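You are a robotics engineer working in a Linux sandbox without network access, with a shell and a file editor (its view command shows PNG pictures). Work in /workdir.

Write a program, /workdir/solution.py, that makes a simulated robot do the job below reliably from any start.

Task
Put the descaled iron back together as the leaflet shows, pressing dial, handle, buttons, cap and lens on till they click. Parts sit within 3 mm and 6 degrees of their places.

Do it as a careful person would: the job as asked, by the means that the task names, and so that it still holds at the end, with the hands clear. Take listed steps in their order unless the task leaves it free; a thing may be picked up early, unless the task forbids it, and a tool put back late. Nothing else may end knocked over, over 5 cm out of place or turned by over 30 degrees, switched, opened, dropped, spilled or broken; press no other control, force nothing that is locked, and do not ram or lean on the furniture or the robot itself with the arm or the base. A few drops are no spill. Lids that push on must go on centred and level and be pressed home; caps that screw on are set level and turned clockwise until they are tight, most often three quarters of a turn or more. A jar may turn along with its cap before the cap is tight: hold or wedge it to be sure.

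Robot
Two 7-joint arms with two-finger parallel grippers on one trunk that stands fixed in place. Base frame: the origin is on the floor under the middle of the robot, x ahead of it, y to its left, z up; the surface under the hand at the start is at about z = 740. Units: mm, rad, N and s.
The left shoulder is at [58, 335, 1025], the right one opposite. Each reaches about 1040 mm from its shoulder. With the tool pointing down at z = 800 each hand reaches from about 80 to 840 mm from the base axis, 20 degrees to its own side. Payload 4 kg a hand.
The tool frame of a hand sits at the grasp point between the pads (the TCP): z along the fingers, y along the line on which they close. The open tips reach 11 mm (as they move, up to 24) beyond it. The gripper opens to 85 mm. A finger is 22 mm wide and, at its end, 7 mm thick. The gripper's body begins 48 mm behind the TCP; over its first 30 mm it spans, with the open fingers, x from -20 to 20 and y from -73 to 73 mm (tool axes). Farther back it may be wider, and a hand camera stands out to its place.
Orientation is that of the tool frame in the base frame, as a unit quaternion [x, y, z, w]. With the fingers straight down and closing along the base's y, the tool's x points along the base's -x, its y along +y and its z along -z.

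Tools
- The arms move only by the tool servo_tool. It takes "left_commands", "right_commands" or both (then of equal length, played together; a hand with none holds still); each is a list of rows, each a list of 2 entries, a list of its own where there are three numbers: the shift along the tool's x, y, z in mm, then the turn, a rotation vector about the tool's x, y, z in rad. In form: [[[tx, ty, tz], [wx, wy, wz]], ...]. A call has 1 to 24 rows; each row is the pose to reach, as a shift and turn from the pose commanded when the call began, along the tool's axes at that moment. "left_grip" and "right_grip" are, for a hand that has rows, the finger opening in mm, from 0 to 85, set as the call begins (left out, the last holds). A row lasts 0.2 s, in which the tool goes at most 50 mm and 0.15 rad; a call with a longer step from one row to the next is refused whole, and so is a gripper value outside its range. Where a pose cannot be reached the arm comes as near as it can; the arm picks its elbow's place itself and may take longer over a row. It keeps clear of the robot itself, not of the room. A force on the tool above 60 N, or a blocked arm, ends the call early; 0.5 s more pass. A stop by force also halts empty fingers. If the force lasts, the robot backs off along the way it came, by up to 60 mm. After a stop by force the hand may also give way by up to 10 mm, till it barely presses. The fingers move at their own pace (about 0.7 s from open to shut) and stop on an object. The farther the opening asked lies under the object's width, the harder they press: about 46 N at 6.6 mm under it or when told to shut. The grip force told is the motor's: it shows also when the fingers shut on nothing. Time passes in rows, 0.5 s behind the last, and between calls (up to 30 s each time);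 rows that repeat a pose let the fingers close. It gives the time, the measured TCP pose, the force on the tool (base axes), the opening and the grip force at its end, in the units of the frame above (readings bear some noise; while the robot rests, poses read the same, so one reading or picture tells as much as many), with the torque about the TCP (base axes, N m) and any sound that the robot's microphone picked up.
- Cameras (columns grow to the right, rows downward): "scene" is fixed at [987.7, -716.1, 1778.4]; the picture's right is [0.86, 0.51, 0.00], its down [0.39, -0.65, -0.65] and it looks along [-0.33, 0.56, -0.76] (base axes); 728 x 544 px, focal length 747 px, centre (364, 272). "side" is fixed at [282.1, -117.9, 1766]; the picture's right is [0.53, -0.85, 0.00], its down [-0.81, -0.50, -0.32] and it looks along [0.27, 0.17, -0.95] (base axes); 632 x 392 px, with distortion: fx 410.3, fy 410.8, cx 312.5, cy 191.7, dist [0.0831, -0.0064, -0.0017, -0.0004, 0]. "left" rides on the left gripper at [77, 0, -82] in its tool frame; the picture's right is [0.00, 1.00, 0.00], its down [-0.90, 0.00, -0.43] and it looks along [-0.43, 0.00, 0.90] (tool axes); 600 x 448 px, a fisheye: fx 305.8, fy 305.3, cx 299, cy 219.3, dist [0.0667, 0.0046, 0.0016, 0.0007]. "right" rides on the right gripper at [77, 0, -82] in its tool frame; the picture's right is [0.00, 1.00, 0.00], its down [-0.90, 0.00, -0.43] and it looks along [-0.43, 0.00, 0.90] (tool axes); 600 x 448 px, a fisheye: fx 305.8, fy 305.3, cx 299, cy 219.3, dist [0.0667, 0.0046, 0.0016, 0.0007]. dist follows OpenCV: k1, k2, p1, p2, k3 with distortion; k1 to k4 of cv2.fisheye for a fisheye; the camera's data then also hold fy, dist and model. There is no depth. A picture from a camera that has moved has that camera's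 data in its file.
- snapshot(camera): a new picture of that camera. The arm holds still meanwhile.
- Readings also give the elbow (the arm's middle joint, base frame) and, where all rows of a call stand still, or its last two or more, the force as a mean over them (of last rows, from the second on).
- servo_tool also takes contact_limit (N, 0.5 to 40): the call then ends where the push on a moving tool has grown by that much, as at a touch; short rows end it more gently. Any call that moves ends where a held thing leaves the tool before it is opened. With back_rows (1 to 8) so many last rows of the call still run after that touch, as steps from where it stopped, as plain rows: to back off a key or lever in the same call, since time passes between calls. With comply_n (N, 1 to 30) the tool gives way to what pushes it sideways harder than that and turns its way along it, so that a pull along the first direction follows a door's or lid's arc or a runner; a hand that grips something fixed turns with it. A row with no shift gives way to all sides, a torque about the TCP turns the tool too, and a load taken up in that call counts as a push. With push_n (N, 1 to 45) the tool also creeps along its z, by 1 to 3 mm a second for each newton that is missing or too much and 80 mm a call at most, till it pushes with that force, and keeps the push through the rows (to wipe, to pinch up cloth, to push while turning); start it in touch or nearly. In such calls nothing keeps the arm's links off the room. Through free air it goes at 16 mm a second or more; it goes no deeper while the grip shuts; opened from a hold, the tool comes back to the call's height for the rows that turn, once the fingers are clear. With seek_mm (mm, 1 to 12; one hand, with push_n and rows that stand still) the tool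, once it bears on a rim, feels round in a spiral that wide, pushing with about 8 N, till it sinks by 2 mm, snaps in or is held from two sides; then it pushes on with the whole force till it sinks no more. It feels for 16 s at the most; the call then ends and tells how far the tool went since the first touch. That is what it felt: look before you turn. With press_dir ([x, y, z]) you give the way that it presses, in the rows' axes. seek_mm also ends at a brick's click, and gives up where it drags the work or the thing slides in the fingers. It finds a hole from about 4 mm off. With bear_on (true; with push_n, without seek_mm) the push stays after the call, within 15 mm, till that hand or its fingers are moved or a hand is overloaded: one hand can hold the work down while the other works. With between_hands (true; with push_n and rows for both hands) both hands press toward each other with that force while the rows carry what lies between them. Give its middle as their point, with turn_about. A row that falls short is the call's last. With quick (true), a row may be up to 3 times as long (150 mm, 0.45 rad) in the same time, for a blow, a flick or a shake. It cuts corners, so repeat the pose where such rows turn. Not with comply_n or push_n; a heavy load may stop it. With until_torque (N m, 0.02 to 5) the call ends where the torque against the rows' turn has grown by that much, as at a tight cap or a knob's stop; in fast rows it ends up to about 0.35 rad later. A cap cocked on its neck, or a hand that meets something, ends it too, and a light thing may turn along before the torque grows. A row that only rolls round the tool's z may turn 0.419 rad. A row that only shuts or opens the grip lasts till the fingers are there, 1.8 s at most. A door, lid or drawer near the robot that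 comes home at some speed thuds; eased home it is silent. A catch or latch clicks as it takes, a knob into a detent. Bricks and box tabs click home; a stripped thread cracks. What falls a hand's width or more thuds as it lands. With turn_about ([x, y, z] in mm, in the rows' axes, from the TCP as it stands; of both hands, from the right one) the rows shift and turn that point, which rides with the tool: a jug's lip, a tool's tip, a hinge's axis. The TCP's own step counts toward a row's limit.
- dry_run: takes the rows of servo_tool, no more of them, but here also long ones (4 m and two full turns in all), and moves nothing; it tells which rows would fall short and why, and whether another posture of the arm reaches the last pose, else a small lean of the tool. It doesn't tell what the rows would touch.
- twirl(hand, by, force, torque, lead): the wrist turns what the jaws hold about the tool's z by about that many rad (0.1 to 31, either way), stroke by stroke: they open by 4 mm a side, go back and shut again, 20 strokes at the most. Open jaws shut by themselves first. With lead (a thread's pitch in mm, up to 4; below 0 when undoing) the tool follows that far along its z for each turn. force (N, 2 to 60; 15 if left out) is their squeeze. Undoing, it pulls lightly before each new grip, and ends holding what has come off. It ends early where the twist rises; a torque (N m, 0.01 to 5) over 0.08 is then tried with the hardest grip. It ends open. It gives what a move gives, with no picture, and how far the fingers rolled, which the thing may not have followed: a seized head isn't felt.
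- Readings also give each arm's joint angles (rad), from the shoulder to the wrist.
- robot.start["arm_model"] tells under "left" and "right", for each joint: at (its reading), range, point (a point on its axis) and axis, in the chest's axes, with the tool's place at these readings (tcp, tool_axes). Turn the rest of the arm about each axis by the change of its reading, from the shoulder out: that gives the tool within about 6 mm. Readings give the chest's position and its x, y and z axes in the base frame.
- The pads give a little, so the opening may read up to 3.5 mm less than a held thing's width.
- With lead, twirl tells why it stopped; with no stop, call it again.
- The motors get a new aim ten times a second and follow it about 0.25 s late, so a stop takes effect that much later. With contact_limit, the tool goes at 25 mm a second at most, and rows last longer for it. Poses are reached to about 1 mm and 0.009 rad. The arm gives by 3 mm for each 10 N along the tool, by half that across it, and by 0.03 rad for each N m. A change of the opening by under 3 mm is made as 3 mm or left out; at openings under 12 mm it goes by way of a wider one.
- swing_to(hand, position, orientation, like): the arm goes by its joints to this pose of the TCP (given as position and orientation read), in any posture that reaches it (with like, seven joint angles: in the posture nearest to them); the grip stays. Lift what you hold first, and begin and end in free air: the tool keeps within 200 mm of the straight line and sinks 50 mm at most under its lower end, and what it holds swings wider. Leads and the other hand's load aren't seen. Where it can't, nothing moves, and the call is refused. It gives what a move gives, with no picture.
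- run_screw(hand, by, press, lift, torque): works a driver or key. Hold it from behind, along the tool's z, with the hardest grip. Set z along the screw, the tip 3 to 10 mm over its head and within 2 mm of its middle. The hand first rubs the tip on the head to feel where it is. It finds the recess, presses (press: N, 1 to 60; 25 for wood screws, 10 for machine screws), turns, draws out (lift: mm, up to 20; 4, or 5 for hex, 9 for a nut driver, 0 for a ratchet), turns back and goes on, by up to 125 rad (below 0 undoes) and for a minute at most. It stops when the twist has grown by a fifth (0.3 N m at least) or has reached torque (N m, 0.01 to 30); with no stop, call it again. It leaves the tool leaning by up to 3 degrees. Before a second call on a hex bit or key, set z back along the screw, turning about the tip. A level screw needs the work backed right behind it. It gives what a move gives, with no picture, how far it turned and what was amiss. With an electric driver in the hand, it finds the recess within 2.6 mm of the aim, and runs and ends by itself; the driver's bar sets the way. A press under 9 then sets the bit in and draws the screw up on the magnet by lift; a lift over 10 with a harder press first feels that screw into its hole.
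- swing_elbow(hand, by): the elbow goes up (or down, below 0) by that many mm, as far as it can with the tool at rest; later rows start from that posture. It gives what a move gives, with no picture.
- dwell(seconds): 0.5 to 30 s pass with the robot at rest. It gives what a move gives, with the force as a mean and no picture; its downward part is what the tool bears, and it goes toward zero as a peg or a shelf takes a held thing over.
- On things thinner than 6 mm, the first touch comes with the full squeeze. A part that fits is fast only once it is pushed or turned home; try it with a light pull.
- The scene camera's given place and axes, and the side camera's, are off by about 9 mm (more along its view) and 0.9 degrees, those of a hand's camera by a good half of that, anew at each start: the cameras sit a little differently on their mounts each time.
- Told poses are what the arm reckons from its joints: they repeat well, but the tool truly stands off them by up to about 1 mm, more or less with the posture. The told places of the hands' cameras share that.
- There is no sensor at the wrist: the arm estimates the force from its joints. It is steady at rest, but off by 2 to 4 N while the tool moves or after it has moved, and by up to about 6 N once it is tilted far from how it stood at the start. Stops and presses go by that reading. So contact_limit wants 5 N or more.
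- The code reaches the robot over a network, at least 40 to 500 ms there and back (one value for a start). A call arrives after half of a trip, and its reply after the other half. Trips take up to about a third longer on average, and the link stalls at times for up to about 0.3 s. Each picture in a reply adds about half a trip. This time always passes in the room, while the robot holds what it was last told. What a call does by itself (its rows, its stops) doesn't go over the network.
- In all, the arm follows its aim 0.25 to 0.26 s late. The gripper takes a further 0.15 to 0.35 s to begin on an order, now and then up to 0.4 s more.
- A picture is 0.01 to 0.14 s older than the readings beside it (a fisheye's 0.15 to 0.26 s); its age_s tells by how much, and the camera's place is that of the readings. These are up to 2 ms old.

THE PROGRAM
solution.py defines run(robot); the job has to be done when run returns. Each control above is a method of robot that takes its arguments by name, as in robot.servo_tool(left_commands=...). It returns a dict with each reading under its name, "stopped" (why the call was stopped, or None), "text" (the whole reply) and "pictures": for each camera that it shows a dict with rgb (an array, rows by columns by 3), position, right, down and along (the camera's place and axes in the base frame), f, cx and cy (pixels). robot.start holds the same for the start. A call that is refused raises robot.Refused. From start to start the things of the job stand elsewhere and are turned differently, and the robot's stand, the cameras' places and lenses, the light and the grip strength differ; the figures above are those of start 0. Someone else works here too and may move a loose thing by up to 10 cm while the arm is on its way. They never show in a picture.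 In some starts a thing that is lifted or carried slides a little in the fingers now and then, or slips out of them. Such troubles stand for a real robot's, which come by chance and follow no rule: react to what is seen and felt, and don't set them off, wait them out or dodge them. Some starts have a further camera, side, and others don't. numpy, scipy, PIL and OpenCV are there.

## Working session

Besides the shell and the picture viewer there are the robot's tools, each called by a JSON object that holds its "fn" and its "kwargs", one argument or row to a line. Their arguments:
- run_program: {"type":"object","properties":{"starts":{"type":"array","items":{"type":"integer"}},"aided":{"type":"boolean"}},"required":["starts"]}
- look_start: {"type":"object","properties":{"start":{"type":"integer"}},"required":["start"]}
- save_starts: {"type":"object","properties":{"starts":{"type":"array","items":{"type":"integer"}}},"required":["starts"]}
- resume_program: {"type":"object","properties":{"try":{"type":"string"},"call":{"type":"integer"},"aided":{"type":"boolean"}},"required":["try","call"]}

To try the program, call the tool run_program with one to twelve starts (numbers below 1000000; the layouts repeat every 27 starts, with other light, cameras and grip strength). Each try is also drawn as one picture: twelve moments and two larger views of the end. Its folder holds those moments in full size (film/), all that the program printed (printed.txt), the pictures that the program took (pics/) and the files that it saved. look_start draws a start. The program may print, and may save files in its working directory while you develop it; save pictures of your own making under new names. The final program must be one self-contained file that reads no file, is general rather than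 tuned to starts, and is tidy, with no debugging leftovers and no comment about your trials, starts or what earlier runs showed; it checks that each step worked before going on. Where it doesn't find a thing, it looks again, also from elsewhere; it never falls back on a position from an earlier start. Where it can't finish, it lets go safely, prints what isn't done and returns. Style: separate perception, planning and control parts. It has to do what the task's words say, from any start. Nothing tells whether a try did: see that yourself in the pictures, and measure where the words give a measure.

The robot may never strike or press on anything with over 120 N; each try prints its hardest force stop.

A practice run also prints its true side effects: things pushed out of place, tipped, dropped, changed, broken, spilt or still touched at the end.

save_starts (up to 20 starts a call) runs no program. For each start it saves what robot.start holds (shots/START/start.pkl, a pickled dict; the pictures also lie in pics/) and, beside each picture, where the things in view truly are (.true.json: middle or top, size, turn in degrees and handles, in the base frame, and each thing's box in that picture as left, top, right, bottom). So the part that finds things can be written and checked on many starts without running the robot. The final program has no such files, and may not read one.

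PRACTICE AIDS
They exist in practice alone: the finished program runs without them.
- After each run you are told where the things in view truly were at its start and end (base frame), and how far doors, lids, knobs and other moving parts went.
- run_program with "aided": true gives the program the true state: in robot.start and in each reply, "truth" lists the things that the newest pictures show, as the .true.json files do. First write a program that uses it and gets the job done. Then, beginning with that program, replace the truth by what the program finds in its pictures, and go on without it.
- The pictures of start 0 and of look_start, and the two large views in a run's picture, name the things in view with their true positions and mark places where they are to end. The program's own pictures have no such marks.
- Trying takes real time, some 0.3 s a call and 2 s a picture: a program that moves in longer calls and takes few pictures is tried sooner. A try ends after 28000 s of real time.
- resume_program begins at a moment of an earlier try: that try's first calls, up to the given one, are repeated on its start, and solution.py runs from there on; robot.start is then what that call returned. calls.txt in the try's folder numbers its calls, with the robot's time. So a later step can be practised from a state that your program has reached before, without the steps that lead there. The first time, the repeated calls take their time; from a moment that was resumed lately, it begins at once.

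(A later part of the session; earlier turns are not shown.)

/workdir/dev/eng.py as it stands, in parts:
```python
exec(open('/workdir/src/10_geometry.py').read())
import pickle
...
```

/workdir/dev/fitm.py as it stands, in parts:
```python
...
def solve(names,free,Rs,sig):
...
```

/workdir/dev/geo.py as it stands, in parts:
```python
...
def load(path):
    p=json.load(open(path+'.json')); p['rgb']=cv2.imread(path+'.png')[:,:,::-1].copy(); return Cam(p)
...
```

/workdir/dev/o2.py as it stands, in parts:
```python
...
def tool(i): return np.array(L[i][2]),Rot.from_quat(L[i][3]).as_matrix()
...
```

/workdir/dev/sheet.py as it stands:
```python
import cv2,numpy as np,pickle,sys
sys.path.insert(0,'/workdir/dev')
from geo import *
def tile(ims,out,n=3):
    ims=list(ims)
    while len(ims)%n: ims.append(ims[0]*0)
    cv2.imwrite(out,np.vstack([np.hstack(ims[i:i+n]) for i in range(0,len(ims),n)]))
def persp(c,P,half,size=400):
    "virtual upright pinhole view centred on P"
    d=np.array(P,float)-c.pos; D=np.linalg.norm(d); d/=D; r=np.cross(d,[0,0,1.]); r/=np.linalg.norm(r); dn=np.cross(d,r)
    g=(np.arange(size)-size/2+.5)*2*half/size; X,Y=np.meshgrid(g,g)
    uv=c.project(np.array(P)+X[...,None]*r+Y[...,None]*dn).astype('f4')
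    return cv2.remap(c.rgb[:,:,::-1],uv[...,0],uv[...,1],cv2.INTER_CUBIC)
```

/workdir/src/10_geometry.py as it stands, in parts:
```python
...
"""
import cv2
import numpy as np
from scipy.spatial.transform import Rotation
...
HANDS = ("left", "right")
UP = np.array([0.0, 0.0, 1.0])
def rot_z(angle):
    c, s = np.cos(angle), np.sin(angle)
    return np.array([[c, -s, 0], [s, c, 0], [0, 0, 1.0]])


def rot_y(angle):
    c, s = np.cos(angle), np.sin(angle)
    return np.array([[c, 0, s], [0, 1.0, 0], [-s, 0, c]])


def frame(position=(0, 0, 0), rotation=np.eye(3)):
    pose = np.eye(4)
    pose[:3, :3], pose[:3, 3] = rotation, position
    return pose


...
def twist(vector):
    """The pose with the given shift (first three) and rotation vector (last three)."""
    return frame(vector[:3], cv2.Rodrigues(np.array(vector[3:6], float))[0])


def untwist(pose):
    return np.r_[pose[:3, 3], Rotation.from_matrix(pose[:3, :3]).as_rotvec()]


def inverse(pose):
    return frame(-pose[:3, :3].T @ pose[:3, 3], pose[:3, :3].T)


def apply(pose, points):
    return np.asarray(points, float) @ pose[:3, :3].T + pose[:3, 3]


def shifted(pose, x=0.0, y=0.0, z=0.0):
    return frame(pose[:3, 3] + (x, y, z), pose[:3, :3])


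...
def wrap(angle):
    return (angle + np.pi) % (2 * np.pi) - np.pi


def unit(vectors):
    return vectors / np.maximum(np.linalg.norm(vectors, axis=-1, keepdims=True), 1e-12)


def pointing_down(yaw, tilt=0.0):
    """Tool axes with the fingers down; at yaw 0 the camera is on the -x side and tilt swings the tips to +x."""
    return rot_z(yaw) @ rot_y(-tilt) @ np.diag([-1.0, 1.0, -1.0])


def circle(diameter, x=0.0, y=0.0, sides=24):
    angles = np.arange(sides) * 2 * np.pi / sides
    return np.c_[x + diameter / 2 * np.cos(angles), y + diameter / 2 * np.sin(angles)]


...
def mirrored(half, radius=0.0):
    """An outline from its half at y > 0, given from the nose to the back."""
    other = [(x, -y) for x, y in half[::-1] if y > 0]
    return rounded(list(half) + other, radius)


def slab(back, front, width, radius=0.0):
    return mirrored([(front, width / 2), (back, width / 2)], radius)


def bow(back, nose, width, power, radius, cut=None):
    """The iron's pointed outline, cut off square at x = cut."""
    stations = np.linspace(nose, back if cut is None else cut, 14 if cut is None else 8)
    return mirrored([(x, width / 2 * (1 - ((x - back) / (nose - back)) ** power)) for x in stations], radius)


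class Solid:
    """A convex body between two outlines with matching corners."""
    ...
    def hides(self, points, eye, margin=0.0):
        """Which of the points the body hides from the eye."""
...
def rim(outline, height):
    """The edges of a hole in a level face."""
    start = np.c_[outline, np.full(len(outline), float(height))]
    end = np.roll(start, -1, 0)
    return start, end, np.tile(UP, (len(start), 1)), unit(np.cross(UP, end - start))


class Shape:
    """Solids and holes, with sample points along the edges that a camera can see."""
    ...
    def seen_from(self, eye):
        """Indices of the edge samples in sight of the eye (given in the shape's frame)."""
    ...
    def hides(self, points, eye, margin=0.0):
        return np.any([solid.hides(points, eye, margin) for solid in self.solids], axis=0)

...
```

```bash
cd /workdir; cat > src/20_parts.py <<'E'


# ======================================================================================
# The parts and the gripper
# ======================================================================================

TABLE = 740.0
QUARTER = np.pi / 2
ONE_WAY, TWO_WAYS, ANY_WAY = 1, 2, 24

# A way to hold a part: where along its x, the yaw of the tool, the width between the pads, the finger tips'
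# heights over its foot, and how far off the pads' middle it may sit.
Grip = namedtuple("Grip", "x yaw width tips slides", defaults=[(0,)])

# turns: equivalent yaws. lead: how far above its seat it meets its guide. early: how far above its seat the
# fingers may let go. push: where along its x, and how far open, the finger tips press it home.
Kind = namedtuple("Kind", "name shape turns grips lead early push clicks", defaults=[ONE_WAY, (), 0, 0, (0, 0), False])


def post(diameter, bottom, top, x=0.0, y=0.0):
    return Solid(circle(diameter, x, y, 24 if diameter < 30 else 40), bottom, top)


def soleplate_shape():
    solids = [Solid(bow(-113.3, 115.2, 112.5, 2.75, 5.1), 0, 4.1), Solid(bow(-109.3, 109.8, 102.3, 2.75, 5.1), 4.1, 16)]
    pins = [post(6.1, 16, 43, x, y) for x, y in ((-91.8, 16), (-91.8, -16), (6.3, 0))]
    return Shape(solids + pins, [rim(circle(16.7, 48.2), 16), rim(slab(-58.7, -21.4, 27.2), 16)])


def skirt_shape():
    holes = [circle(7, -90, 16), circle(7, -90, -16), circle(7, 8.1), circle(17, 50.1), slab(-57.2, -18.8, 28.6)]
    body = Solid(bow(-110.9, 113.1, 110.2, 2.75, 5.7), 0, 16, bow(-108.1, 111.7, 104.3, 2.75, 5.7))
    return Shape([body], [rim(hole, 16) for hole in holes])


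def tank_shape():
    solids = [Solid(bow(-160.9, 58.6, 96.8, 2.75, 3.6, -50), 0, 14), Solid(bow(-160.9, 52.4, 90.6, 2.75, 3.6, -50), 14, 24.2),
              Solid(mirrored([(21.3, 15), (-0.1, 24.1), (-50.1, 24.1)], 5.5), 24.2, 54), post(13.2, 24.2, 32, 36.4)]
    holes = [circle(13.5, -23.9, 12.5), circle(13.5, -23.9, -12.5), circle(8.8, 6.2)]
    return Shape(solids, [rim(hole, 54) for hole in holes] + [rim(circle(8.6, 36.4), 32)])


def heel_shape():
    return Shape([Solid(slab(-19, 19, 96, 7), 0, 14.5), Solid(slab(-17.5, 17.5, 95.5, 5), 14.5, 34, slab(-16.3, 16.3, 47.8, 1)),
                  Solid(slab(-16, 16, 43.8, 1), 34, 54), Solid(slab(-7.4, 7.4, 20, 0.5), 54, 65)])


def handle_shape():
    outlines = [mirrored([(-47.7, 14), (-56.7, 22.8), (-85.8, 22.8)], 7), slab(-54.7, 16.1, 28.1),
                mirrored([(86.2, 15), (65.4, 24), (18.1, 24), (10.1, 14)], 7)]
    solids = [Solid(outline, bottom, top) for outline in outlines for bottom, top in ((0, 13.8), (13.8, 24.1))]
    holes = [circle(9.2, 41, 12.5), circle(9.2, 41, -12.5), circle(17.2, 71.1)]
    return Shape(solids + [post(6.1, 24.1, 29.5, -69)], [rim(hole, 24.1) for hole in holes])


def thermostat_shape():
    blocks = [Solid(slab(-18.1, 18.1, 26.1, 3), 0, 13.1), Solid(slab(-16, 16, 20, 2.2), 13.1, 20)]
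    return Shape(blocks + [post(12.1, 20, 27), post(6, 27, 37)])


def rack_shape():
    blocks = [Solid(slab(x - 15, x + 15, 30, 3), 6, top) for x, top in ((-75, 22), (-25, 22), (25, 22), (76, 40))]
    return Shape([Solid(slab(-95, 95, 40, 3), 0, 6)] + blocks)


def gripper_shape(width):
    """The hand with its camera and wrist, in the tool frame."""
    tip, half = tip_reach(width), width / 2

    def band(x, inner, outer, side):
        return slab(-x, x, outer - inner) + (0, side * (inner + outer) / 2)

    solids = [Solid(slab(-38, 38, 84), -130, -74), Solid(slab(38, 112, 50), -135, -70), post(96, -310, -130)]
    for side in (1, -1):
        solids += [Solid(band(11, half, half + 6.5, side), tip - 38, tip - 2.5),
                   Solid(band(10, half, half + 6.5, side), tip - 2.5, tip, band(8, half, half + 6.5, side)),
                   Solid(band(7.5, half + 6, half + 18, side), tip - 40, tip - 5, band(7.5, half + 6, half + 13, side)),
                   Solid(band(20, 5, 68, side), -90, tip - 37, band(20, half + 1, half + 26, side))]
    return Shape(solids, spacing=3.0)


def tip_reach(width):
    """How far the finger tips reach beyond the TCP at this opening."""
    return np.sqrt(57.5 ** 2 - (width / 2 - 5.7) ** 2) - 34.2


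gripper_at = lru_cache(None)(gripper_shape)

SOLEPLATE = Kind("soleplate", soleplate_shape())
RACK = Kind("rack", rack_shape())
THERMOSTAT = Kind("thermostat", thermostat_shape(), TWO_WAYS,
                  [Grip(0, 0, 26, (8, 5.5)), Grip(0, QUARTER, 36, (8, 5.5))], lead=6, early=2)
SEAL = Kind("seal", Shape([post(16, 0, 31.7)], [rim(circle(5.8), 31.7)]), ANY_WAY, [Grip(0, 0, 16, (14,))], lead=6)
SKIRT = Kind("skirt", skirt_shape(), ONE_WAY, [Grip(-83.2, yaw, 52, (7,)) for yaw in (QUARTER, -QUARTER)],
             lead=28, early=12, push=(-5, 60))
TANK = Kind("tank", tank_shape(), ONE_WAY,
            [Grip(-14, yaw, 48, (32,)) for yaw in (0, np.pi)] + [Grip(-14.4, yaw, 71.4, (37,)) for yaw in (QUARTER, -QUARTER)],
            lead=12, push=(-8, 0))
HEEL = Kind("heel rest", heel_shape(), TWO_WAYS, [Grip(0, 0, 44, (38,)), Grip(0, QUARTER, 32, (38,))], lead=12)
DIAL = Kind("dial", Shape([post(52.5, 0, 14.6)]), ANY_WAY, [Grip(0, 0, 53, (2.5,))], lead=11, clicks=True)
PUMP = Kind("pump", Shape([post(12.6, 0, 29), post(7.6, 29, 61)]), ANY_WAY, [Grip(0, 0, 8, (38,))], lead=30)
HANDLE = Kind("handle", handle_shape(), ONE_WAY, [Grip(-4, yaw, 28, (4,)) for yaw in (0, np.pi)],
              lead=32, push=(-4, 0), clicks=True)
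BUTTON = Kind("button", Shape([post(17.9, 0, 14.2)]), ANY_WAY, [Grip(0, 0, 18, (2.5,), (0, 3, -3))], lead=8, clicks=True)
ROD = Kind("rod", Shape([post(7.1, 0, 48), Solid(circle(14.6), 48, 98.7, circle(16.4))]), ANY_WAY,
           [Grip(0, 0, 16, (84,))], lead=80, early=14)
LENS = Kind("lens", Shape([post(15.9, 0, 13.3)]), ANY_WAY, [Grip(0, 0, 16, (2.5,))], lead=6, clicks=True)
CAP = Kind("cap", Shape([post(20.8, 0, 15.5)]), ANY_WAY, [Grip(0, 0, 21, (3,), (0, 4, -4, 7.5, -7.5))], lead=8, clicks=True)

# The leaflet's steps: the part, the part that locates it, and its seat in that one's frame.
LEAFLET = [(THERMOSTAT, SOLEPLATE, (-40, 0, 10)), (SEAL, SOLEPLATE, (48.2, 0, 10)), (SKIRT, SOLEPLATE, (-1.85, 0, 16)),
           (TANK, SOLEPLATE, (42, 0, 32)), (HEEL, SOLEPLATE, (-91.8, 0, 32)), (DIAL, THERMOSTAT, (0, 0, 27)),
           (PUMP, TANK, (-23.9, 12.5, 24)), (PUMP, TANK, (-23.9, -12.5, 24)), (HANDLE, SOLEPLATE, (-22.9, 0, 86)),
           (BUTTON, HANDLE, (41, 12.5, 24)), (BUTTON, HANDLE, (41, -12.5, 24)), (ROD, HANDLE, (71.1, 0, -56)),
           (LENS, HANDLE, (-69, 0, 24)), (CAP, TANK, (36.4, 0, 24.2))]

# Where pumps and rod stand in the rack.
RACKED = [(PUMP, (-25, 0, 6)), (PUMP, (25, 0, 6)), (ROD, (76, 0, 6))]
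E
python3 - <<'E'
s=open('/workdir/src/10_geometry.py').read()
s=s.replace('import cv2\n','from collections import namedtuple\nfrom functools import lru_cache\n\nimport cv2\n',1)
open('/workdir/src/10_geometry.py','w').write(s)
E
cat > src/40_reach.py <<'E'


# ======================================================================================
# Planning: the arms' reach and paths
# ======================================================================================

SIDE = {"left": 1.0, "right": -1.0}
SHOULDER = {hand: np.array([58.0, 335.0 * SIDE[hand], 1025.0]) for hand in HANDS}
UPPER_ARM, FOREARM, WRIST_TO_TCP = 420.8, 314.3, 309.5
MAX_STRETCH = 724.0
TURNING_RADIUS = 520.0


def wrist_offset(hand, tool):
    return tool[:3, 3] - WRIST_TO_TCP * tool[:3, 2] - SHOULDER[hand]


def joint_angles(hand, tool):
    """The joint angles with the elbow up, or None beyond the arm's reach. The right arm mirrors the left."""
    mirror = np.diag([1.0, SIDE[hand], 1.0])
    wrist, axes = mirror @ wrist_offset(hand, tool), mirror @ tool[:3, :3] @ mirror
    stretch = np.linalg.norm(wrist)
    if not 260 < stretch <= MAX_STRETCH + 0.5:
        return None
    along = wrist / stretch
    raised = np.arccos((UPPER_ARM ** 2 + stretch ** 2 - FOREARM ** 2) / (2 * UPPER_ARM * stretch))
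    upper = along * np.cos(raised) + unit(UP - along * along[2]) * np.sin(raised)
    angles, link = [], np.eye(3)
    for direction in (upper, (wrist - UPPER_ARM * upper) / FOREARM, axes[:, 2]):
        x, y, z = link.T @ direction
        angles += [np.arctan2(y, x), np.arccos(np.clip(z, -1, 1))]
        link = link @ rot_z(angles[-2]) @ rot_y(angles[-1])
    x, y, _ = link.T @ axes[:, 0]
    return np.array([-angles[0], *angles[1:], np.arctan2(-y, -x)])


def within_reach(hand, tool):
    """The pose, drawn level toward the shoulder as far as needed."""
    offset = wrist_offset(hand, tool)
    excess = np.hypot(*offset[:2]) - np.sqrt(MAX_STRETCH ** 2 - offset[2] ** 2)
    return shifted(tool, *(-max(excess, 0) * unit(offset[:2])))


def at_height(pose, z):
    return shifted(pose, z=z - pose[2, 3])


def between(start, end, count=None):
    """Poses along the straight line, close enough to be rows of a servo call."""
    step = untwist(inverse(start) @ end)
    count = count or int(max(np.linalg.norm(step[:3]) / 45, np.linalg.norm(step[3:]) / 0.14)) + 1
    return [start @ twist(step * (k + 1) / count) for k in range(count)]


def heading(hand, tool, last_joint):
    """The tool's yaw, counted in such a way that it never jumps while the last joint keeps within its range."""
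    offset = wrist_offset(hand, tool)
    about = np.arctan2(offset[1], offset[0]) + SIDE[hand] * (np.pi - last_joint)
    return about + wrap(np.arctan2(-tool[0, 1], tool[1, 1]) - about)


def flight(hand, start, last_joint, goal, cruise):
    """Waypoints up from the start, round the shoulder at the cruising height, and down onto the goal."""
    turn = heading(hand, goal, joint_angles(hand, goal)[6]) - heading(hand, start, last_joint)
    ends = [at_height(pose, max(pose[2, 3], cruise)) for pose in (start, goal)]
    offsets = [pose[:2, 3] - SHOULDER[hand][:2] for pose in ends]
    polar = np.array([[np.hypot(*offset), np.arctan2(offset[1], offset[0]), pose[2, 3]] for offset, pose in zip(offsets, ends)])
    if abs(turn) > 0.3 or abs(polar[1, 1] - polar[0, 1]) > 0.3:
        polar[:, 0] = np.minimum(polar[:, 0], TURNING_RADIUS)
    tilt = untwist(frame(rotation=(rot_z(turn) @ start[:3, :3]).T @ goal[:3, :3]))
    count = int(max(np.hypot(turn, np.linalg.norm(tilt)) / 0.13, np.linalg.norm((polar[1] - polar[0]) * (1, 560, 1)) / 42)) + 1
    arc = []
    for share in np.linspace(0, 1, count + 1):
        radius, bearing, z = polar[0] + share * (polar[1] - polar[0])
        place = SHOULDER[hand] * (1, 1, 0) + (radius * np.cos(bearing), radius * np.sin(bearing), z)
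        arc.append(frame(place, rot_z(share * turn) @ start[:3, :3]) @ twist(share * tilt))
    return [within_reach(hand, pose) for pose in between(start, ends[0]) + arc + [ends[1]] + between(ends[1], goal)]
E
cat > src/50_control.py <<'E'


# ======================================================================================
# Control
# ======================================================================================

CRUISE = TABLE + 150
ROWS_PER_CALL = 20


class Setback(Exception):
    """A step did not go as planned and may be tried again."""


class Arm:
    """Moves one hand and keeps its latest readings."""

    def __init__(self, robot, hand):
        self.robot, self.hand, self.reply = robot, hand, robot.start
        self.eye = Eye(hand)
        self.bias = np.zeros(3)
        self.first_view = self.view_of(robot.start["pictures"][hand])
        self.aim = self.pose
        self.parked = False

    def reading(self, name):
        return np.array(self.reply[f"{self.hand}_{name}"], float)

    @property
    def pose(self):
        return frame(self.reading("position") + self.bias, Rotation.from_quat(self.reading("orientation")).as_matrix())

    @property
    def width(self):
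        return float(self.reading("width"))

    def view_of(self, picture):
        view = View(self.eye, picture, self.width)
        self.bias = view.tool[:3, 3] - self.reading("position")
        return view

    def look(self):
        self.reply = self.robot.dwell(seconds=0.5)
        return self.view_of(self.robot.snapshot(camera=self.hand)["pictures"][self.hand])

    def servo(self, poses, grip=None, **options):
        """One servo call through these poses. Rows count from the commanded pose, which is tracked as the aim."""
        steps = [untwist(inverse(self.aim) @ pose).tolist() for pose in poses]
        options[f"{self.hand}_commands"] = [[step[:3], step[3:]] for step in steps]
        if grip is not None:
            options[f"{self.hand}_grip"] = float(np.clip(grip, 0, 85))
        self.reply = self.robot.servo_tool(**options)
        self.parked = False
        miss = untwist(inverse(poses[-1]) @ self.pose)
        arrived = np.linalg.norm(miss[:3]) < 2.5 and np.linalg.norm(miss[3:]) < 0.025
        self.aim = poses[-1] @ twist(0.25 * miss) if arrived and not self.reply["stopped"] else self.pose
        return arrived

    def follow(self, waypoints, **options):
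        rows = [self.aim]
        for waypoint in waypoints:
            if not np.allclose(waypoint, rows[-1], atol=1e-6):
                rows += between(rows[-1], waypoint)
        rows = rows[1:] or rows
        for first in range(0, len(rows), ROWS_PER_CALL):
            arrived = self.servo(rows[first:first + ROWS_PER_CALL], **options)
            if self.reply["stopped"]:
                raise Setback(f"the {self.hand} arm stopped: {self.reply['stopped']}")
            if not arrived:
                return False
        return True

    def raise_elbow(self):
        if abs(self.reading("joint angles")[2]) > 0.35:
            self.reply = self.robot.swing_elbow(hand=self.hand, by=300)
            self.aim = self.pose

    def fly(self, goal, cruise=CRUISE, grip=None):
        """Goes to the goal over the top of everything."""
        goal = within_reach(self.hand, goal)
        for _ in range(3):
            if self.follow(flight(self.hand, self.aim, self.reading("joint angles")[6], goal, cruise), grip=grip):
                return
            self.raise_elbow()
        raise Setback(f"the {self.hand} arm falls short of its goal")

    def park(self):
        if not self.parked:
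            side = SIDE[self.hand]
            self.fly(frame((450, 520 * side, TABLE + 250), pointing_down(np.pi * side)))
            self.raise_elbow()
            self.parked = True
E
cat > src/30_perception.py <<'E'


# ======================================================================================
# Perception: fitting shapes to the edges in the hand cameras' pictures
# ======================================================================================

NOMINAL_MOUNT = frame((77, 0, -82), rot_y(np.radians(-25.5)) @ rot_z(QUARTER))

# How far a pose may be off (x, y, z in mm, then the three turns in rad); zero holds that axis.
MOUNT_PLAY = (5, 5, 5, 0.012, 0.012, 0.012)
ON_TABLE = (6, 6, 0, 0, 0, 0.1)


class Body:
    """Something rigid, posed in its parent's frame or, without a parent, in the base frame."""

    def __init__(self, kind, pose, parent=None):
        self.kind, self.pose, self.parent = kind, pose, parent

    def world(self, view=None):
        return self.pose if self.parent is None else self.parent.world(view) @ self.pose

    def chain(self):
        return [self] + (self.parent.chain() if self.parent else [])


class Tool(Body):
    """A hand's tool frame, which stands wherever it stood for the given view."""

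    def world(self, view=None):
        return view.tool


class Eye(Body):
    """A hand's camera; its pose on the tool is calibrated from the pictures."""

    def __init__(self, hand):
        super().__init__(None, NOMINAL_MOUNT, Tool(None, None))
        self.hand = hand


class View:
    """A fisheye picture and the tool pose from which it was taken."""

    def __init__(self, eye, picture, width):
        axes = np.column_stack([picture["right"], picture["down"], picture["along"]])
        self.tool = frame(picture["position"], Rotation.from_matrix(axes).as_matrix()) @ inverse(NOMINAL_MOUNT)
        self.eye, self.gripper = eye, gripper_at(round(min(width, 85)))
        self.focal = np.array([picture["f"], picture["fy"]])
        self.centre = np.array([picture["cx"], picture["cy"]])
        self.bend = np.r_[np.array(picture["dist"])[3::-1], 1]
        self.rgb = np.asarray(picture["rgb"], np.float32) / 255
        self.lab = cv2.GaussianBlur(cv2.cvtColor(self.rgb, cv2.COLOR_RGB2Lab), (0, 0), 0.6)

    def pose_of(self, body):
        """The body's pose in the camera's frame."""
        return inverse(self.eye.world(self)) @ body.world(self)

    def project(self, points):
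        radius = np.maximum(np.hypot(points[..., 0], points[..., 1]), 1e-9)
        angle = np.arctan2(radius, points[..., 2])
        return points[..., :2] * (angle * np.polyval(self.bend, angle ** 2) / radius)[..., None] * self.focal + self.centre

    def contains(self, pixels, margin=3):
        return ((pixels > margin) & (pixels < np.array(self.lab.shape[1::-1]) - 1 - margin)).all(-1)

    def sample(self, pixels, interpolation=cv2.INTER_CUBIC):
        return cv2.remap(self.lab, pixels.astype(np.float32), None, interpolation, borderMode=cv2.BORDER_REPLICATE)

    def unhidden(self, points, others):
        """Which points (in the camera's frame) are in the picture, and behind neither the gripper nor the others."""
        seen = self.contains(self.project(points))
        seen[seen] = ~self.gripper.hides(apply(self.eye.pose, points[seen]), self.eye.pose[:3, 3], 1.0)
        lifted = points - 0.8 * unit(points)
        for other in others:
            if seen.any():
                into = inverse(self.pose_of(other))
                seen[seen] = ~other.kind.shape.hides(apply(into, lifted[seen]), into[:3, 3])
        return seen


class Outline:
    """The edge samples of one body that one view should show, and where the picture has them."""

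    def __init__(self, view, body, others):
        self.view, self.body = view, body
        shape, pose = body.kind.shape, view.pose_of(body)
        index = shape.seen_from(inverse(pose)[:3, 3])
        index = index[view.unhidden(apply(pose, shape.points[index]), [other for other in others if other is not body])]
        self.points = shape.points[index]
        self.pixels = view.project(apply(pose, self.points))
        self.along = unit(view.project(apply(pose, self.points + 0.1 * shape.tangents[index])) - self.pixels)
        self.across = self.along[:, ::-1] * (-1, 1)
        self.offsets = self.weights = np.zeros(len(index))

    def contrast(self, radius):
        """The colour step across each sample, at every half pixel up to the radius."""
        steps = np.arange(-radius - 1, radius + 1.01, 0.5)
        line = self.pixels[:, None] + steps[:, None] * self.across[:, None]
        profile = np.mean([self.view.sample(line + k * self.along[:, None]) for k in (-1.5, 0, 1.5)], axis=0)
        return steps[1:-1], np.linalg.norm(profile[:, 2:] - profile[:, :-2], axis=2)

    def snap(self, radius):
        """Lets each sample find a strong edge near it."""
        steps, contrast = self.contrast(radius)
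        before, middle, after = contrast[:, :-2], contrast[:, 1:-1], contrast[:, 2:]
        score = np.where((middle >= before) & (middle > after), middle * np.exp(-(steps[1:-1] / radius) ** 2), 0)
        best = np.arange(len(score)), score.argmax(1)
        bend = np.minimum(before[best] - 2 * middle[best] + after[best], -1e-6)
        self.offsets = np.clip(steps[1:-1][best[1]] + 0.25 * (before[best] - after[best]) / bend, -radius, radius)
        self.weights = np.clip((middle[best] - 1.5) / 5, 0, 1) * (score[best] > 0)

    def slide(self, radius):
        """Lets the outline as a whole find its edges, from farther off."""
        steps, contrast = self.contrast(radius)
        shifts = np.mgrid[-radius:radius + 1, -radius:radius + 1].reshape(2, -1).T
        shifts = shifts[np.hypot(*shifts.T) <= radius]
        columns = np.rint(2 * (self.across @ shifts.T - steps[0])).astype(int)
        strength = cv2.blur(np.minimum(contrast, 8), (5, 1))
        self.offsets = self.across @ shifts[np.take_along_axis(strength, columns, 1).sum(0).argmax()]
        self.weights = np.ones(len(self.points))

    def moved(self):
        """How far each sample has moved across its edge since the outline was laid out."""
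        pixels = self.view.project(apply(self.view.pose_of(self.body), self.points))
        return ((pixels - self.pixels) * self.across).sum(1)

    def slopes(self, node, play):
        """How the samples move across their edges with each axis of the node's pose, in units of its play."""
        pose, columns = node.pose, []
        for step in np.diag(play):
            node.pose = pose @ twist(1e-3 * step)
            columns.append(1e3 * self.moved())
        node.pose = pose
        return np.column_stack(columns)


def outlines(views, bodies, others):
    laid_out = [Outline(view, body, others) for view in views for body in bodies]
    return [outline for outline in laid_out if len(outline.points) >= 8]


def fit(views, play, others=(), radii=(4, 2.5, 1.5)):
    """Moves the bodies and cameras in play, {node: how far it may be off}, till their edges lie on those pictured."""
    nodes = list(play)
    bodies = [node for node in nodes if node.kind]
    starts = [node.pose for node in nodes]
    state = np.zeros(6 * len(nodes))
    for radius in radii:
        found = outlines(views, bodies, {*others, *bodies})
        if not found:
            return
        slopes = []
        for outline in found:
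            outline.slide(radius) if radius > 5 else outline.snap(radius)
            acting = outline.body.chain() + [outline.view.eye]
            slopes.append(np.hstack([outline.slopes(node, play[node]) if node in acting else np.zeros((len(outline.points), 6))
                                     for node in nodes]))
        slopes, step = np.vstack(slopes), np.zeros(len(state))
        offsets = np.concatenate([outline.offsets for outline in found])
        weights = np.concatenate([outline.weights * 8 / np.sqrt(len(outline.points)) for outline in found])
        for attempt in range(8):
            robust = weights / (1 + ((offsets - slopes @ step) / max(radius / 5, radius / (attempt + 1))) ** 2)
            weighted = slopes.T * robust
            step = np.linalg.solve(weighted @ slopes + np.eye(len(state)), weighted @ offsets - state)
        state += step
        for node, start, change in zip(nodes, starts, state.reshape(-1, 6)):
            node.pose = start @ twist(change * play[node])


def edge_support(views, body, others=()):
    """The share of the body's edges that the pictures bear out."""
    hits = []
    for outline in outlines(views, [body], others):
        outline.snap(1.5)
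        hits += list(outline.weights * (abs(outline.offsets) < 1))
    return float(np.mean(hits)) if hits else 0.0
E
cat > build.sh <<'E'
#!/bin/sh
# usage: build.sh [dev tail files]
cd /workdir; cat src/*.py "$@" > solution.py
E
chmod +x build.sh
cat > dev/t_survey.py <<'E'

import pickle
SURVEY = [(600, 470, 250, 90, -15), (620, 190, 250, 90, -15), (640, 150, 220, 180, -20), (570, 230, 170, 270, 15), (600, 420, 250, 270, -15)]
def run(robot):
    arms={h:Arm(robot,h) for h in HANDS}; log=[(h,robot.start['pictures'][h],85) for h in HANDS]; truth=list(robot.start['truth'])
    arms['left'].park()
    for h in ('right','left'):
        a=arms[h]; s=SIDE[h]
        for x,y,z,yaw,tilt in SURVEY:
            a.fly(frame((x,y*s,TABLE+z),pointing_down(np.radians(yaw)*s,np.radians(tilt))))
            q=a.reading('joint angles'); a.raise_elbow()
            robot.dwell(seconds=0.5); r=robot.snapshot(camera=h); log.append((h,r['pictures'][h],85)); truth+=r['truth']
            print(h,q,a.reading('joint angles'),np.round(joint_angles(h,a.pose),2),a.reply['clock'])
        a.park()
    pickle.dump((log,truth),open('log.pkl','wb'))
E
./build.sh dev/t_survey.py; python3 -c "
exec(open('solution.py').read())
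print(joint_angles('left',frame((480.7,303.9,766.6),pointing_down(np.radians(270.6)))), tip_reach(85.2),tip_reach(16),len(gripper_at(16).points))
print(NOMINAL_MOUNT)"
```

```text
[ 7.34423100e-02  6.91281601e-01 -2.48468889e-17  1.93250008e+00
  3.20023808e-17  5.17810972e-01 -1.65471061e+00] 9.89807252023607 23.253981585265258 3635
[[ 5.52674090e-17 -9.02585284e-01 -4.30511097e-01  7.70000000e+01]
 [ 1.00000000e+00  6.12323400e-17  0.00000000e+00  0.00000000e+00]
 [ 2.63612018e-17 -4.30511097e-01  9.02585284e-01 -8.20000000e+01]
 [ 0.00000000e+00  0.00000000e+00  0.00000000e+00  1.00000000e+00]]
```

{"fn": "run_program", "kwargs": {
  "starts": [0,2],
  "aided": true
}}

```text
start 0: the program ran to its end; ended at 77 s after 42 calls; force stops 0; side effects: none; picture: runs/008_start0/film.png
truly, at the start (base frame, mm): steel iron soleplate middle [656.0, 58.0, 762.0], turned -92.0 degrees; cream thermostat middle [630.0, -149.0, 759.0], turned -167.0 degrees; red steam seal middle [449.0, 216.0, 756.0], turned 25.0 degrees; dark heat skirt middle [662.0, 266.0, 748.0], turned -2.0 degrees; teal water tank middle [744.0, -214.0, 767.0], turned 159.0 degrees; white heel rest middle [714.0, 461.0, 772.0], turned -117.0 degrees; white piston pump middle [491.0, 86.0, 777.0], turned -91.0 degrees; white piston pump middle [490.0, 36.0, 777.0], turned -91.0 degrees; green anti-scale rod middle [489.0, -15.0, 796.0], turned -91.0 degrees; yellow heat dial middle [530.0, -163.0, 747.0], turned 136.0 degrees; iron handle middle [482.0, 342.0, 755.0], turned 94.0 degrees; blue pump button middle [580.0, -342.0, 747.0], turned -123.0 degrees; blue pump button middle [536.0, -338.0, 747.0], turned 68.0 degrees; white filler cap middle [780.0, -52.0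, 748.0], turned 98.0 degrees; orange pilot lens middle [567.0, 46.0, 747.0], turned -121.0 degrees; wooden parts rack middle [491.0, 61.0, 760.0], turned -91.0 degrees
truly, at the end (base frame, mm): steel iron soleplate middle [656.0, 58.0, 762.0], turned -92.0 degrees; cream thermostat middle [630.0, -149.0, 759.0], turned -167.0 degrees; red steam seal middle [449.0, 216.0, 756.0], turned 25.0 degrees; dark heat skirt middle [662.0, 266.0, 748.0], turned -2.0 degrees; teal water tank middle [744.0, -214.0, 767.0], turned 159.0 degrees; white heel rest middle [714.0, 461.0, 772.0], turned -117.0 degrees; white piston pump middle [491.0, 86.0, 777.0], turned -91.0 degrees; white piston pump middle [490.0, 36.0, 777.0], turned -91.0 degrees; green anti-scale rod middle [489.0, -15.0, 796.0], turned -91.0 degrees; yellow heat dial middle [530.0, -163.0, 747.0], turned 136.0 degrees; iron handle middle [482.0, 342.0, 755.0], turned 94.0 degrees; blue pump button middle [580.0, -342.0, 747.0], turned -123.0 degrees; blue pump button middle [536.0, -338.0, 747.0], turned 68.0 degrees; white filler cap middle [780.0, -52.0, 748.0], turned 98.0 degrees; orange pilot lens middle [567.0, 46.0, 747.0], turned -121.0 degrees
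right [-0.606  0.763 -0.497  1.025  0.082  1.482  1.782] [-0.56   0.742 -0.387  1.031  0.009  1.478  1.831] [-0.38  0.71  0.    1.04 -0.24  1.5   1.98] 11.6
right [-0.096  0.702 -0.419  1.114  0.012  1.314  1.346] [ 0.     0.672 -0.213  1.126 -0.129  1.312  1.438] [ 0.11  0.66 -0.    1.12 -0.27  1.33  1.52] 17.2
right [ 0.539  0.56   0.29   1.456 -0.059  0.808 -0.284] [ 0.539  0.56   0.29   1.456 -0.059  0.808 -0.284] [ 0.37  0.56  0.    1.43  0.17  0.82 -0.47] 23.9
right [ 0.333  0.641  0.489  1.51  -0.604  1.15  -1.218] [ 0.234  0.62   0.318  1.508 -0.503  1.101 -1.297] [ 0.05  0.61  0.    1.49 -0.3   1.04 -1.47] 31.7
right [ 0.279  0.634  0.559  1.253 -0.066  1.286 -1.375] [ 0.19   0.611  0.386  1.253  0.042  1.283 -1.456] [-0.01  0.6  -0.    1.24  0.27  1.31 -1.63] 37.0
left [-0.682  0.806 -0.702  1.019  0.225  1.492  1.693] [-0.382  0.709  0.012  1.04  -0.251  1.496  1.995] [-0.38  0.71 -0.    1.04 -0.24  1.49  1.98] 48.0
left [ 0.084  0.66  -0.049  1.133 -0.234  1.33   1.51 ] [ 0.084  0.66  -0.049  1.133 -0.234  1.33   1.51 ] [ 0.12  0.66 -0.    1.13 -0.27  1.33  1.52] 52.3
left [ 0.609  0.572  0.41   1.454 -0.164  0.826 -0.202] [ 0.461  0.553  0.162  1.454  0.038  0.808 -0.358] [ 0.37  0.56  0.    1.44  0.17  0.82 -0.46] 59.7
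left [ 0.267  0.623  0.372  1.508 -0.531  1.119 -1.271] [ 0.267  0.623  0.372  1.508 -0.531  1.119 -1.271] [ 0.05  0.61  0.    1.49 -0.3   1.04 -1.47] 66.2
left [ 0.3    0.642  0.607  1.251 -0.098  1.29  -1.351] [ 0.246  0.625  0.496  1.25  -0.026  1.285 -1.403] [-0.01  0.6  -0.    1.23  0.27  1.31 -1.63] 71.6

start 2: the program ran to its end; ended at 82 s after 39 calls; force stops 0; side effects: none; picture: runs/008_start2/film.png
truly, at the start (base frame, mm): steel iron soleplate middle [630.0, 146.0, 762.0], turned 102.0 degrees; cream thermostat middle [481.0, -284.0, 759.0], turned 66.0 degrees; red steam seal middle [577.0, -37.0, 756.0], turned -139.0 degrees; dark heat skirt middle [598.0, 481.0, 748.0], turned 88.0 degrees; teal water tank middle [699.0, -97.0, 767.0], turned -28.0 degrees; white heel rest middle [713.0, 422.0, 772.0], turned 20.0 degrees; white piston pump middle [511.0, 88.0, 777.0], turned -89.0 degrees; white piston pump middle [512.0, 38.0, 777.0], turned -89.0 degrees; green anti-scale rod middle [513.0, -13.0, 796.0], turned -89.0 degrees; yellow heat dial middle [647.0, -258.0, 747.0], turned -126.0 degrees; iron handle middle [464.0, 509.0, 755.0], turned -103.0 degrees; blue pump button middle [465.0, -171.0, 747.0], turned -144.0 degrees; blue pump button middle [477.0, 297.0, 747.0], turned 52.0 degrees; white filler cap middle [890.0, -75.0, 748.0], turned 66.0 degrees; orange pilot lens middle [461.0, -62.0, 747.0], turned 163.0 degrees; wooden parts rack middle [512.0, 63.0, 760.0], turned -89.0 degrees
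truly, at the end (base frame, mm): steel iron soleplate middle [630.0, 146.0, 762.0], turned 102.0 degrees; cream thermostat middle [481.0, -284.0, 759.0], turned 66.0 degrees; red steam seal middle [577.0, -37.0, 756.0], turned -139.0 degrees; dark heat skirt middle [598.0, 481.0, 748.0], turned 88.0 degrees; teal water tank middle [699.0, -97.0, 767.0], turned -28.0 degrees; white heel rest middle [713.0, 422.0, 772.0], turned 20.0 degrees; white piston pump middle [511.0, 88.0, 777.0], turned -89.0 degrees; white piston pump middle [512.0, 38.0, 777.0], turned -89.0 degrees; green anti-scale rod middle [513.0, -13.0, 796.0], turned -89.0 degrees; yellow heat dial middle [647.0, -258.0, 747.0], turned -126.0 degrees; iron handle middle [464.0, 509.0, 755.0], turned -103.0 degrees; blue pump button middle [465.0, -171.0, 747.0], turned -144.0 degrees; blue pump button middle [477.0, 297.0, 747.0], turned 52.0 degrees; white filler cap middle [890.0, -75.0, 748.0], turned 66.0 degrees; orange pilot lens middle [461.0, -62.0, 747.0], turned 163.0 degrees
right [-0.527  0.735 -0.298  1.028 -0.054  1.484  1.876] [-0.527  0.735 -0.298  1.028 -0.054  1.484  1.876] [-0.38  0.71  0.    1.04 -0.25  1.5   1.99] 10.8
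right [-0.066  0.688 -0.344  1.126 -0.044  1.307  1.379] [-0.066  0.688 -0.344  1.126 -0.044  1.307  1.379] [ 0.12  0.66 -0.    1.12 -0.27  1.33  1.51] 16.0
right [ 0.471  0.555  0.188  1.452  0.01   0.81  -0.33 ] [ 0.471  0.555  0.188  1.452  0.01   0.81  -0.33 ] [ 0.37  0.56  0.    1.43  0.16  0.82 -0.46] 23.0
right [ 0.278  0.623  0.4    1.513 -0.55   1.122 -1.255] [ 0.129  0.606  0.154  1.506 -0.398  1.066 -1.372] [ 0.05  0.61  0.    1.5  -0.3   1.04 -1.46] 31.3
right [ 0.197  0.614  0.403  1.248  0.035  1.285 -1.452] [ 0.199  0.613  0.403  1.253  0.037  1.281 -1.452] [-0.01  0.6  -0.    1.23  0.27  1.31 -1.64] 37.5
left [-0.55   0.735 -0.356  1.031 -0.014  1.478  1.847] [-0.466  0.712 -0.168  1.044 -0.138  1.478  1.923] [-0.38  0.71  0.    1.04 -0.24  1.49  1.98] 48.9
left [ 0.     0.668 -0.204  1.131 -0.141  1.316  1.445] [ 0.     0.668 -0.204  1.131 -0.141  1.316  1.445] [ 0.11  0.66  0.    1.12 -0.27  1.34  1.52] 54.2
left [ 0.517  0.559  0.258  1.45  -0.042  0.817 -0.298] [ 0.517  0.559  0.258  1.45  -0.042  0.817 -0.298] [ 0.37  0.57  0.    1.43  0.16  0.83 -0.46] 61.0
left [ 0.33   0.634  0.489  1.52  -0.609  1.147 -1.208] [ 0.234  0.614  0.328  1.517 -0.513  1.101 -1.283] [ 0.05  0.61 -0.    1.49 -0.31  1.04 -1.46] 69.2
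left [ 0.29   0.635  0.571  1.257 -0.065  1.286 -1.379] [ 0.187  0.609  0.372  1.253  0.059  1.283 -1.471] [-0.01  0.61 -0.    1.23  0.28  1.32 -1.64] 75.8
```

```bash
cd /workdir; python3 - <<'E'
import sys; sys.path.insert(0,'dev')
from sheet import *
L,T=pickle.load(open('runs/008_start2/log.pkl','rb'))
tile([cv2.resize(l[1]['rgb'][:,:,::-1],(450,336),interpolation=cv2.INTER_AREA) for l in L],'v/a.png',4)
E
```

```text
(no output)
```

View /workdir/v/a.png

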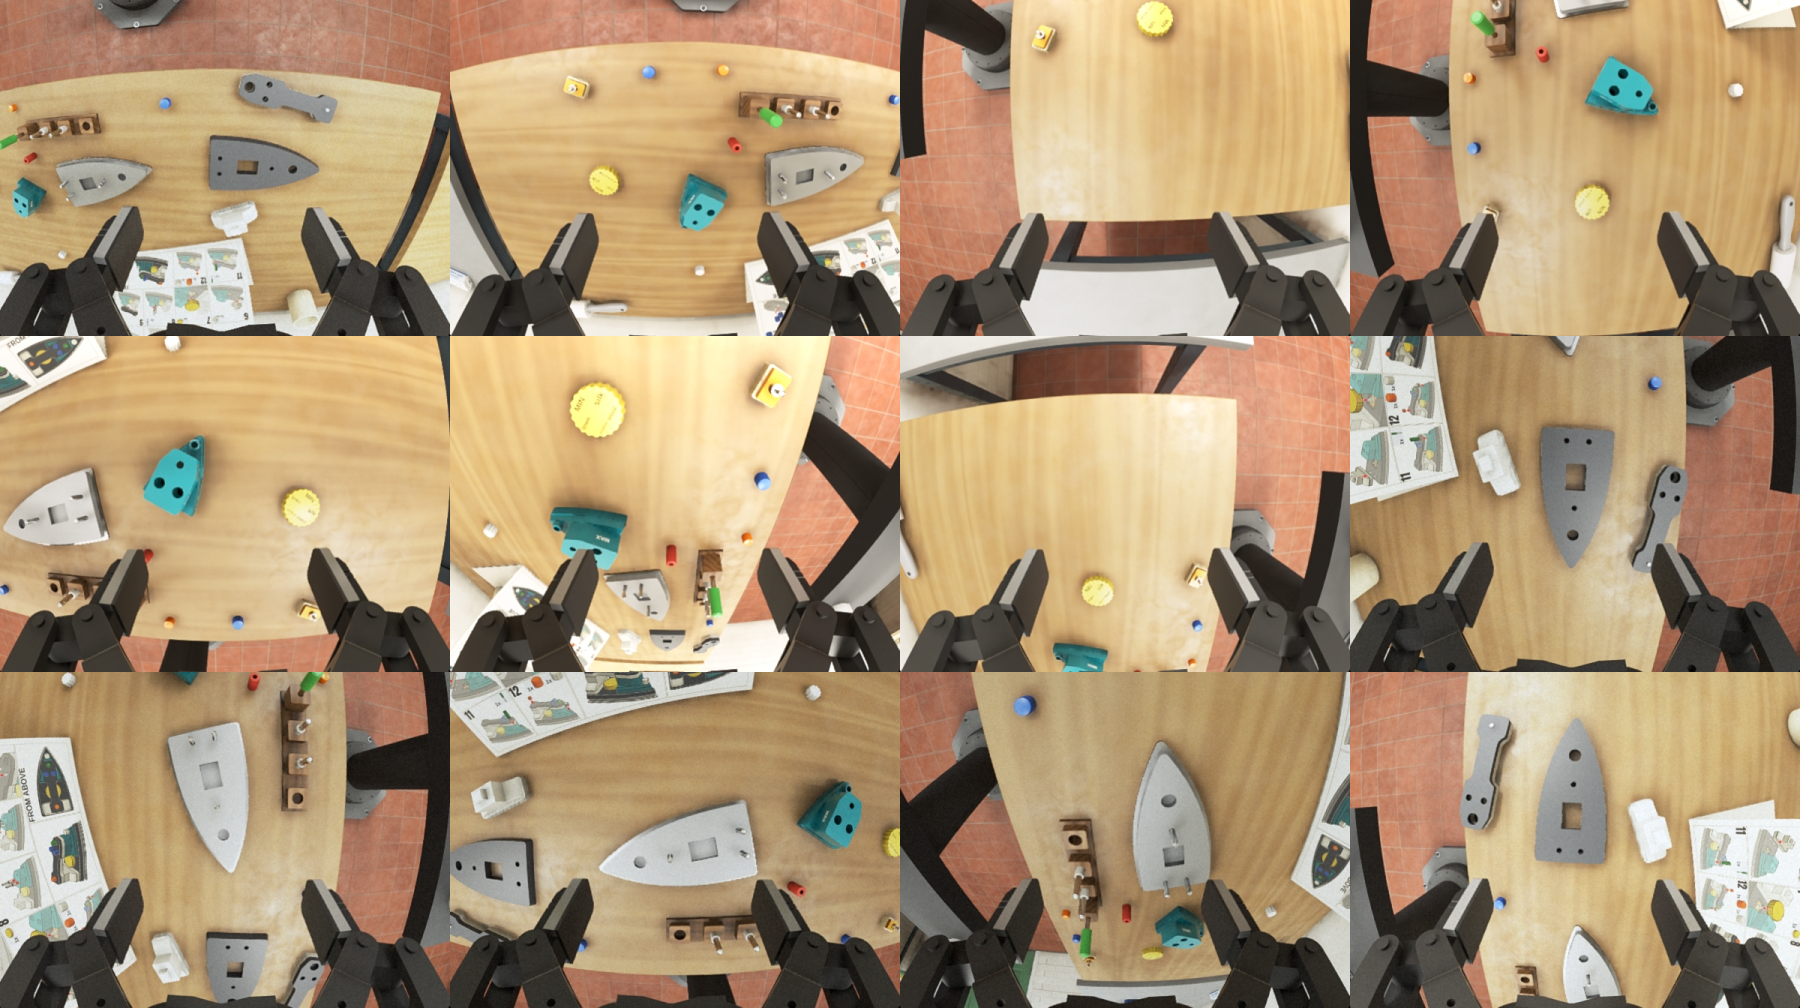

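```bash
cd /workdir; sed -i 's/^SURVEY = .*/SURVEY = [(600, 410, 250, 90, -15), (620, 110, 250, 90, -15), (640, 150, 220, 180, -20), (570, 170, 170, 270, 15), (600, 420, 250, 270, -15)]/; /print(h,q/d; s/q=a.reading(.joint angles.); a.raise_elbow()/pass/' dev/t_survey.py; ./build.sh dev/t_survey.py
```

```text
(no output)
```

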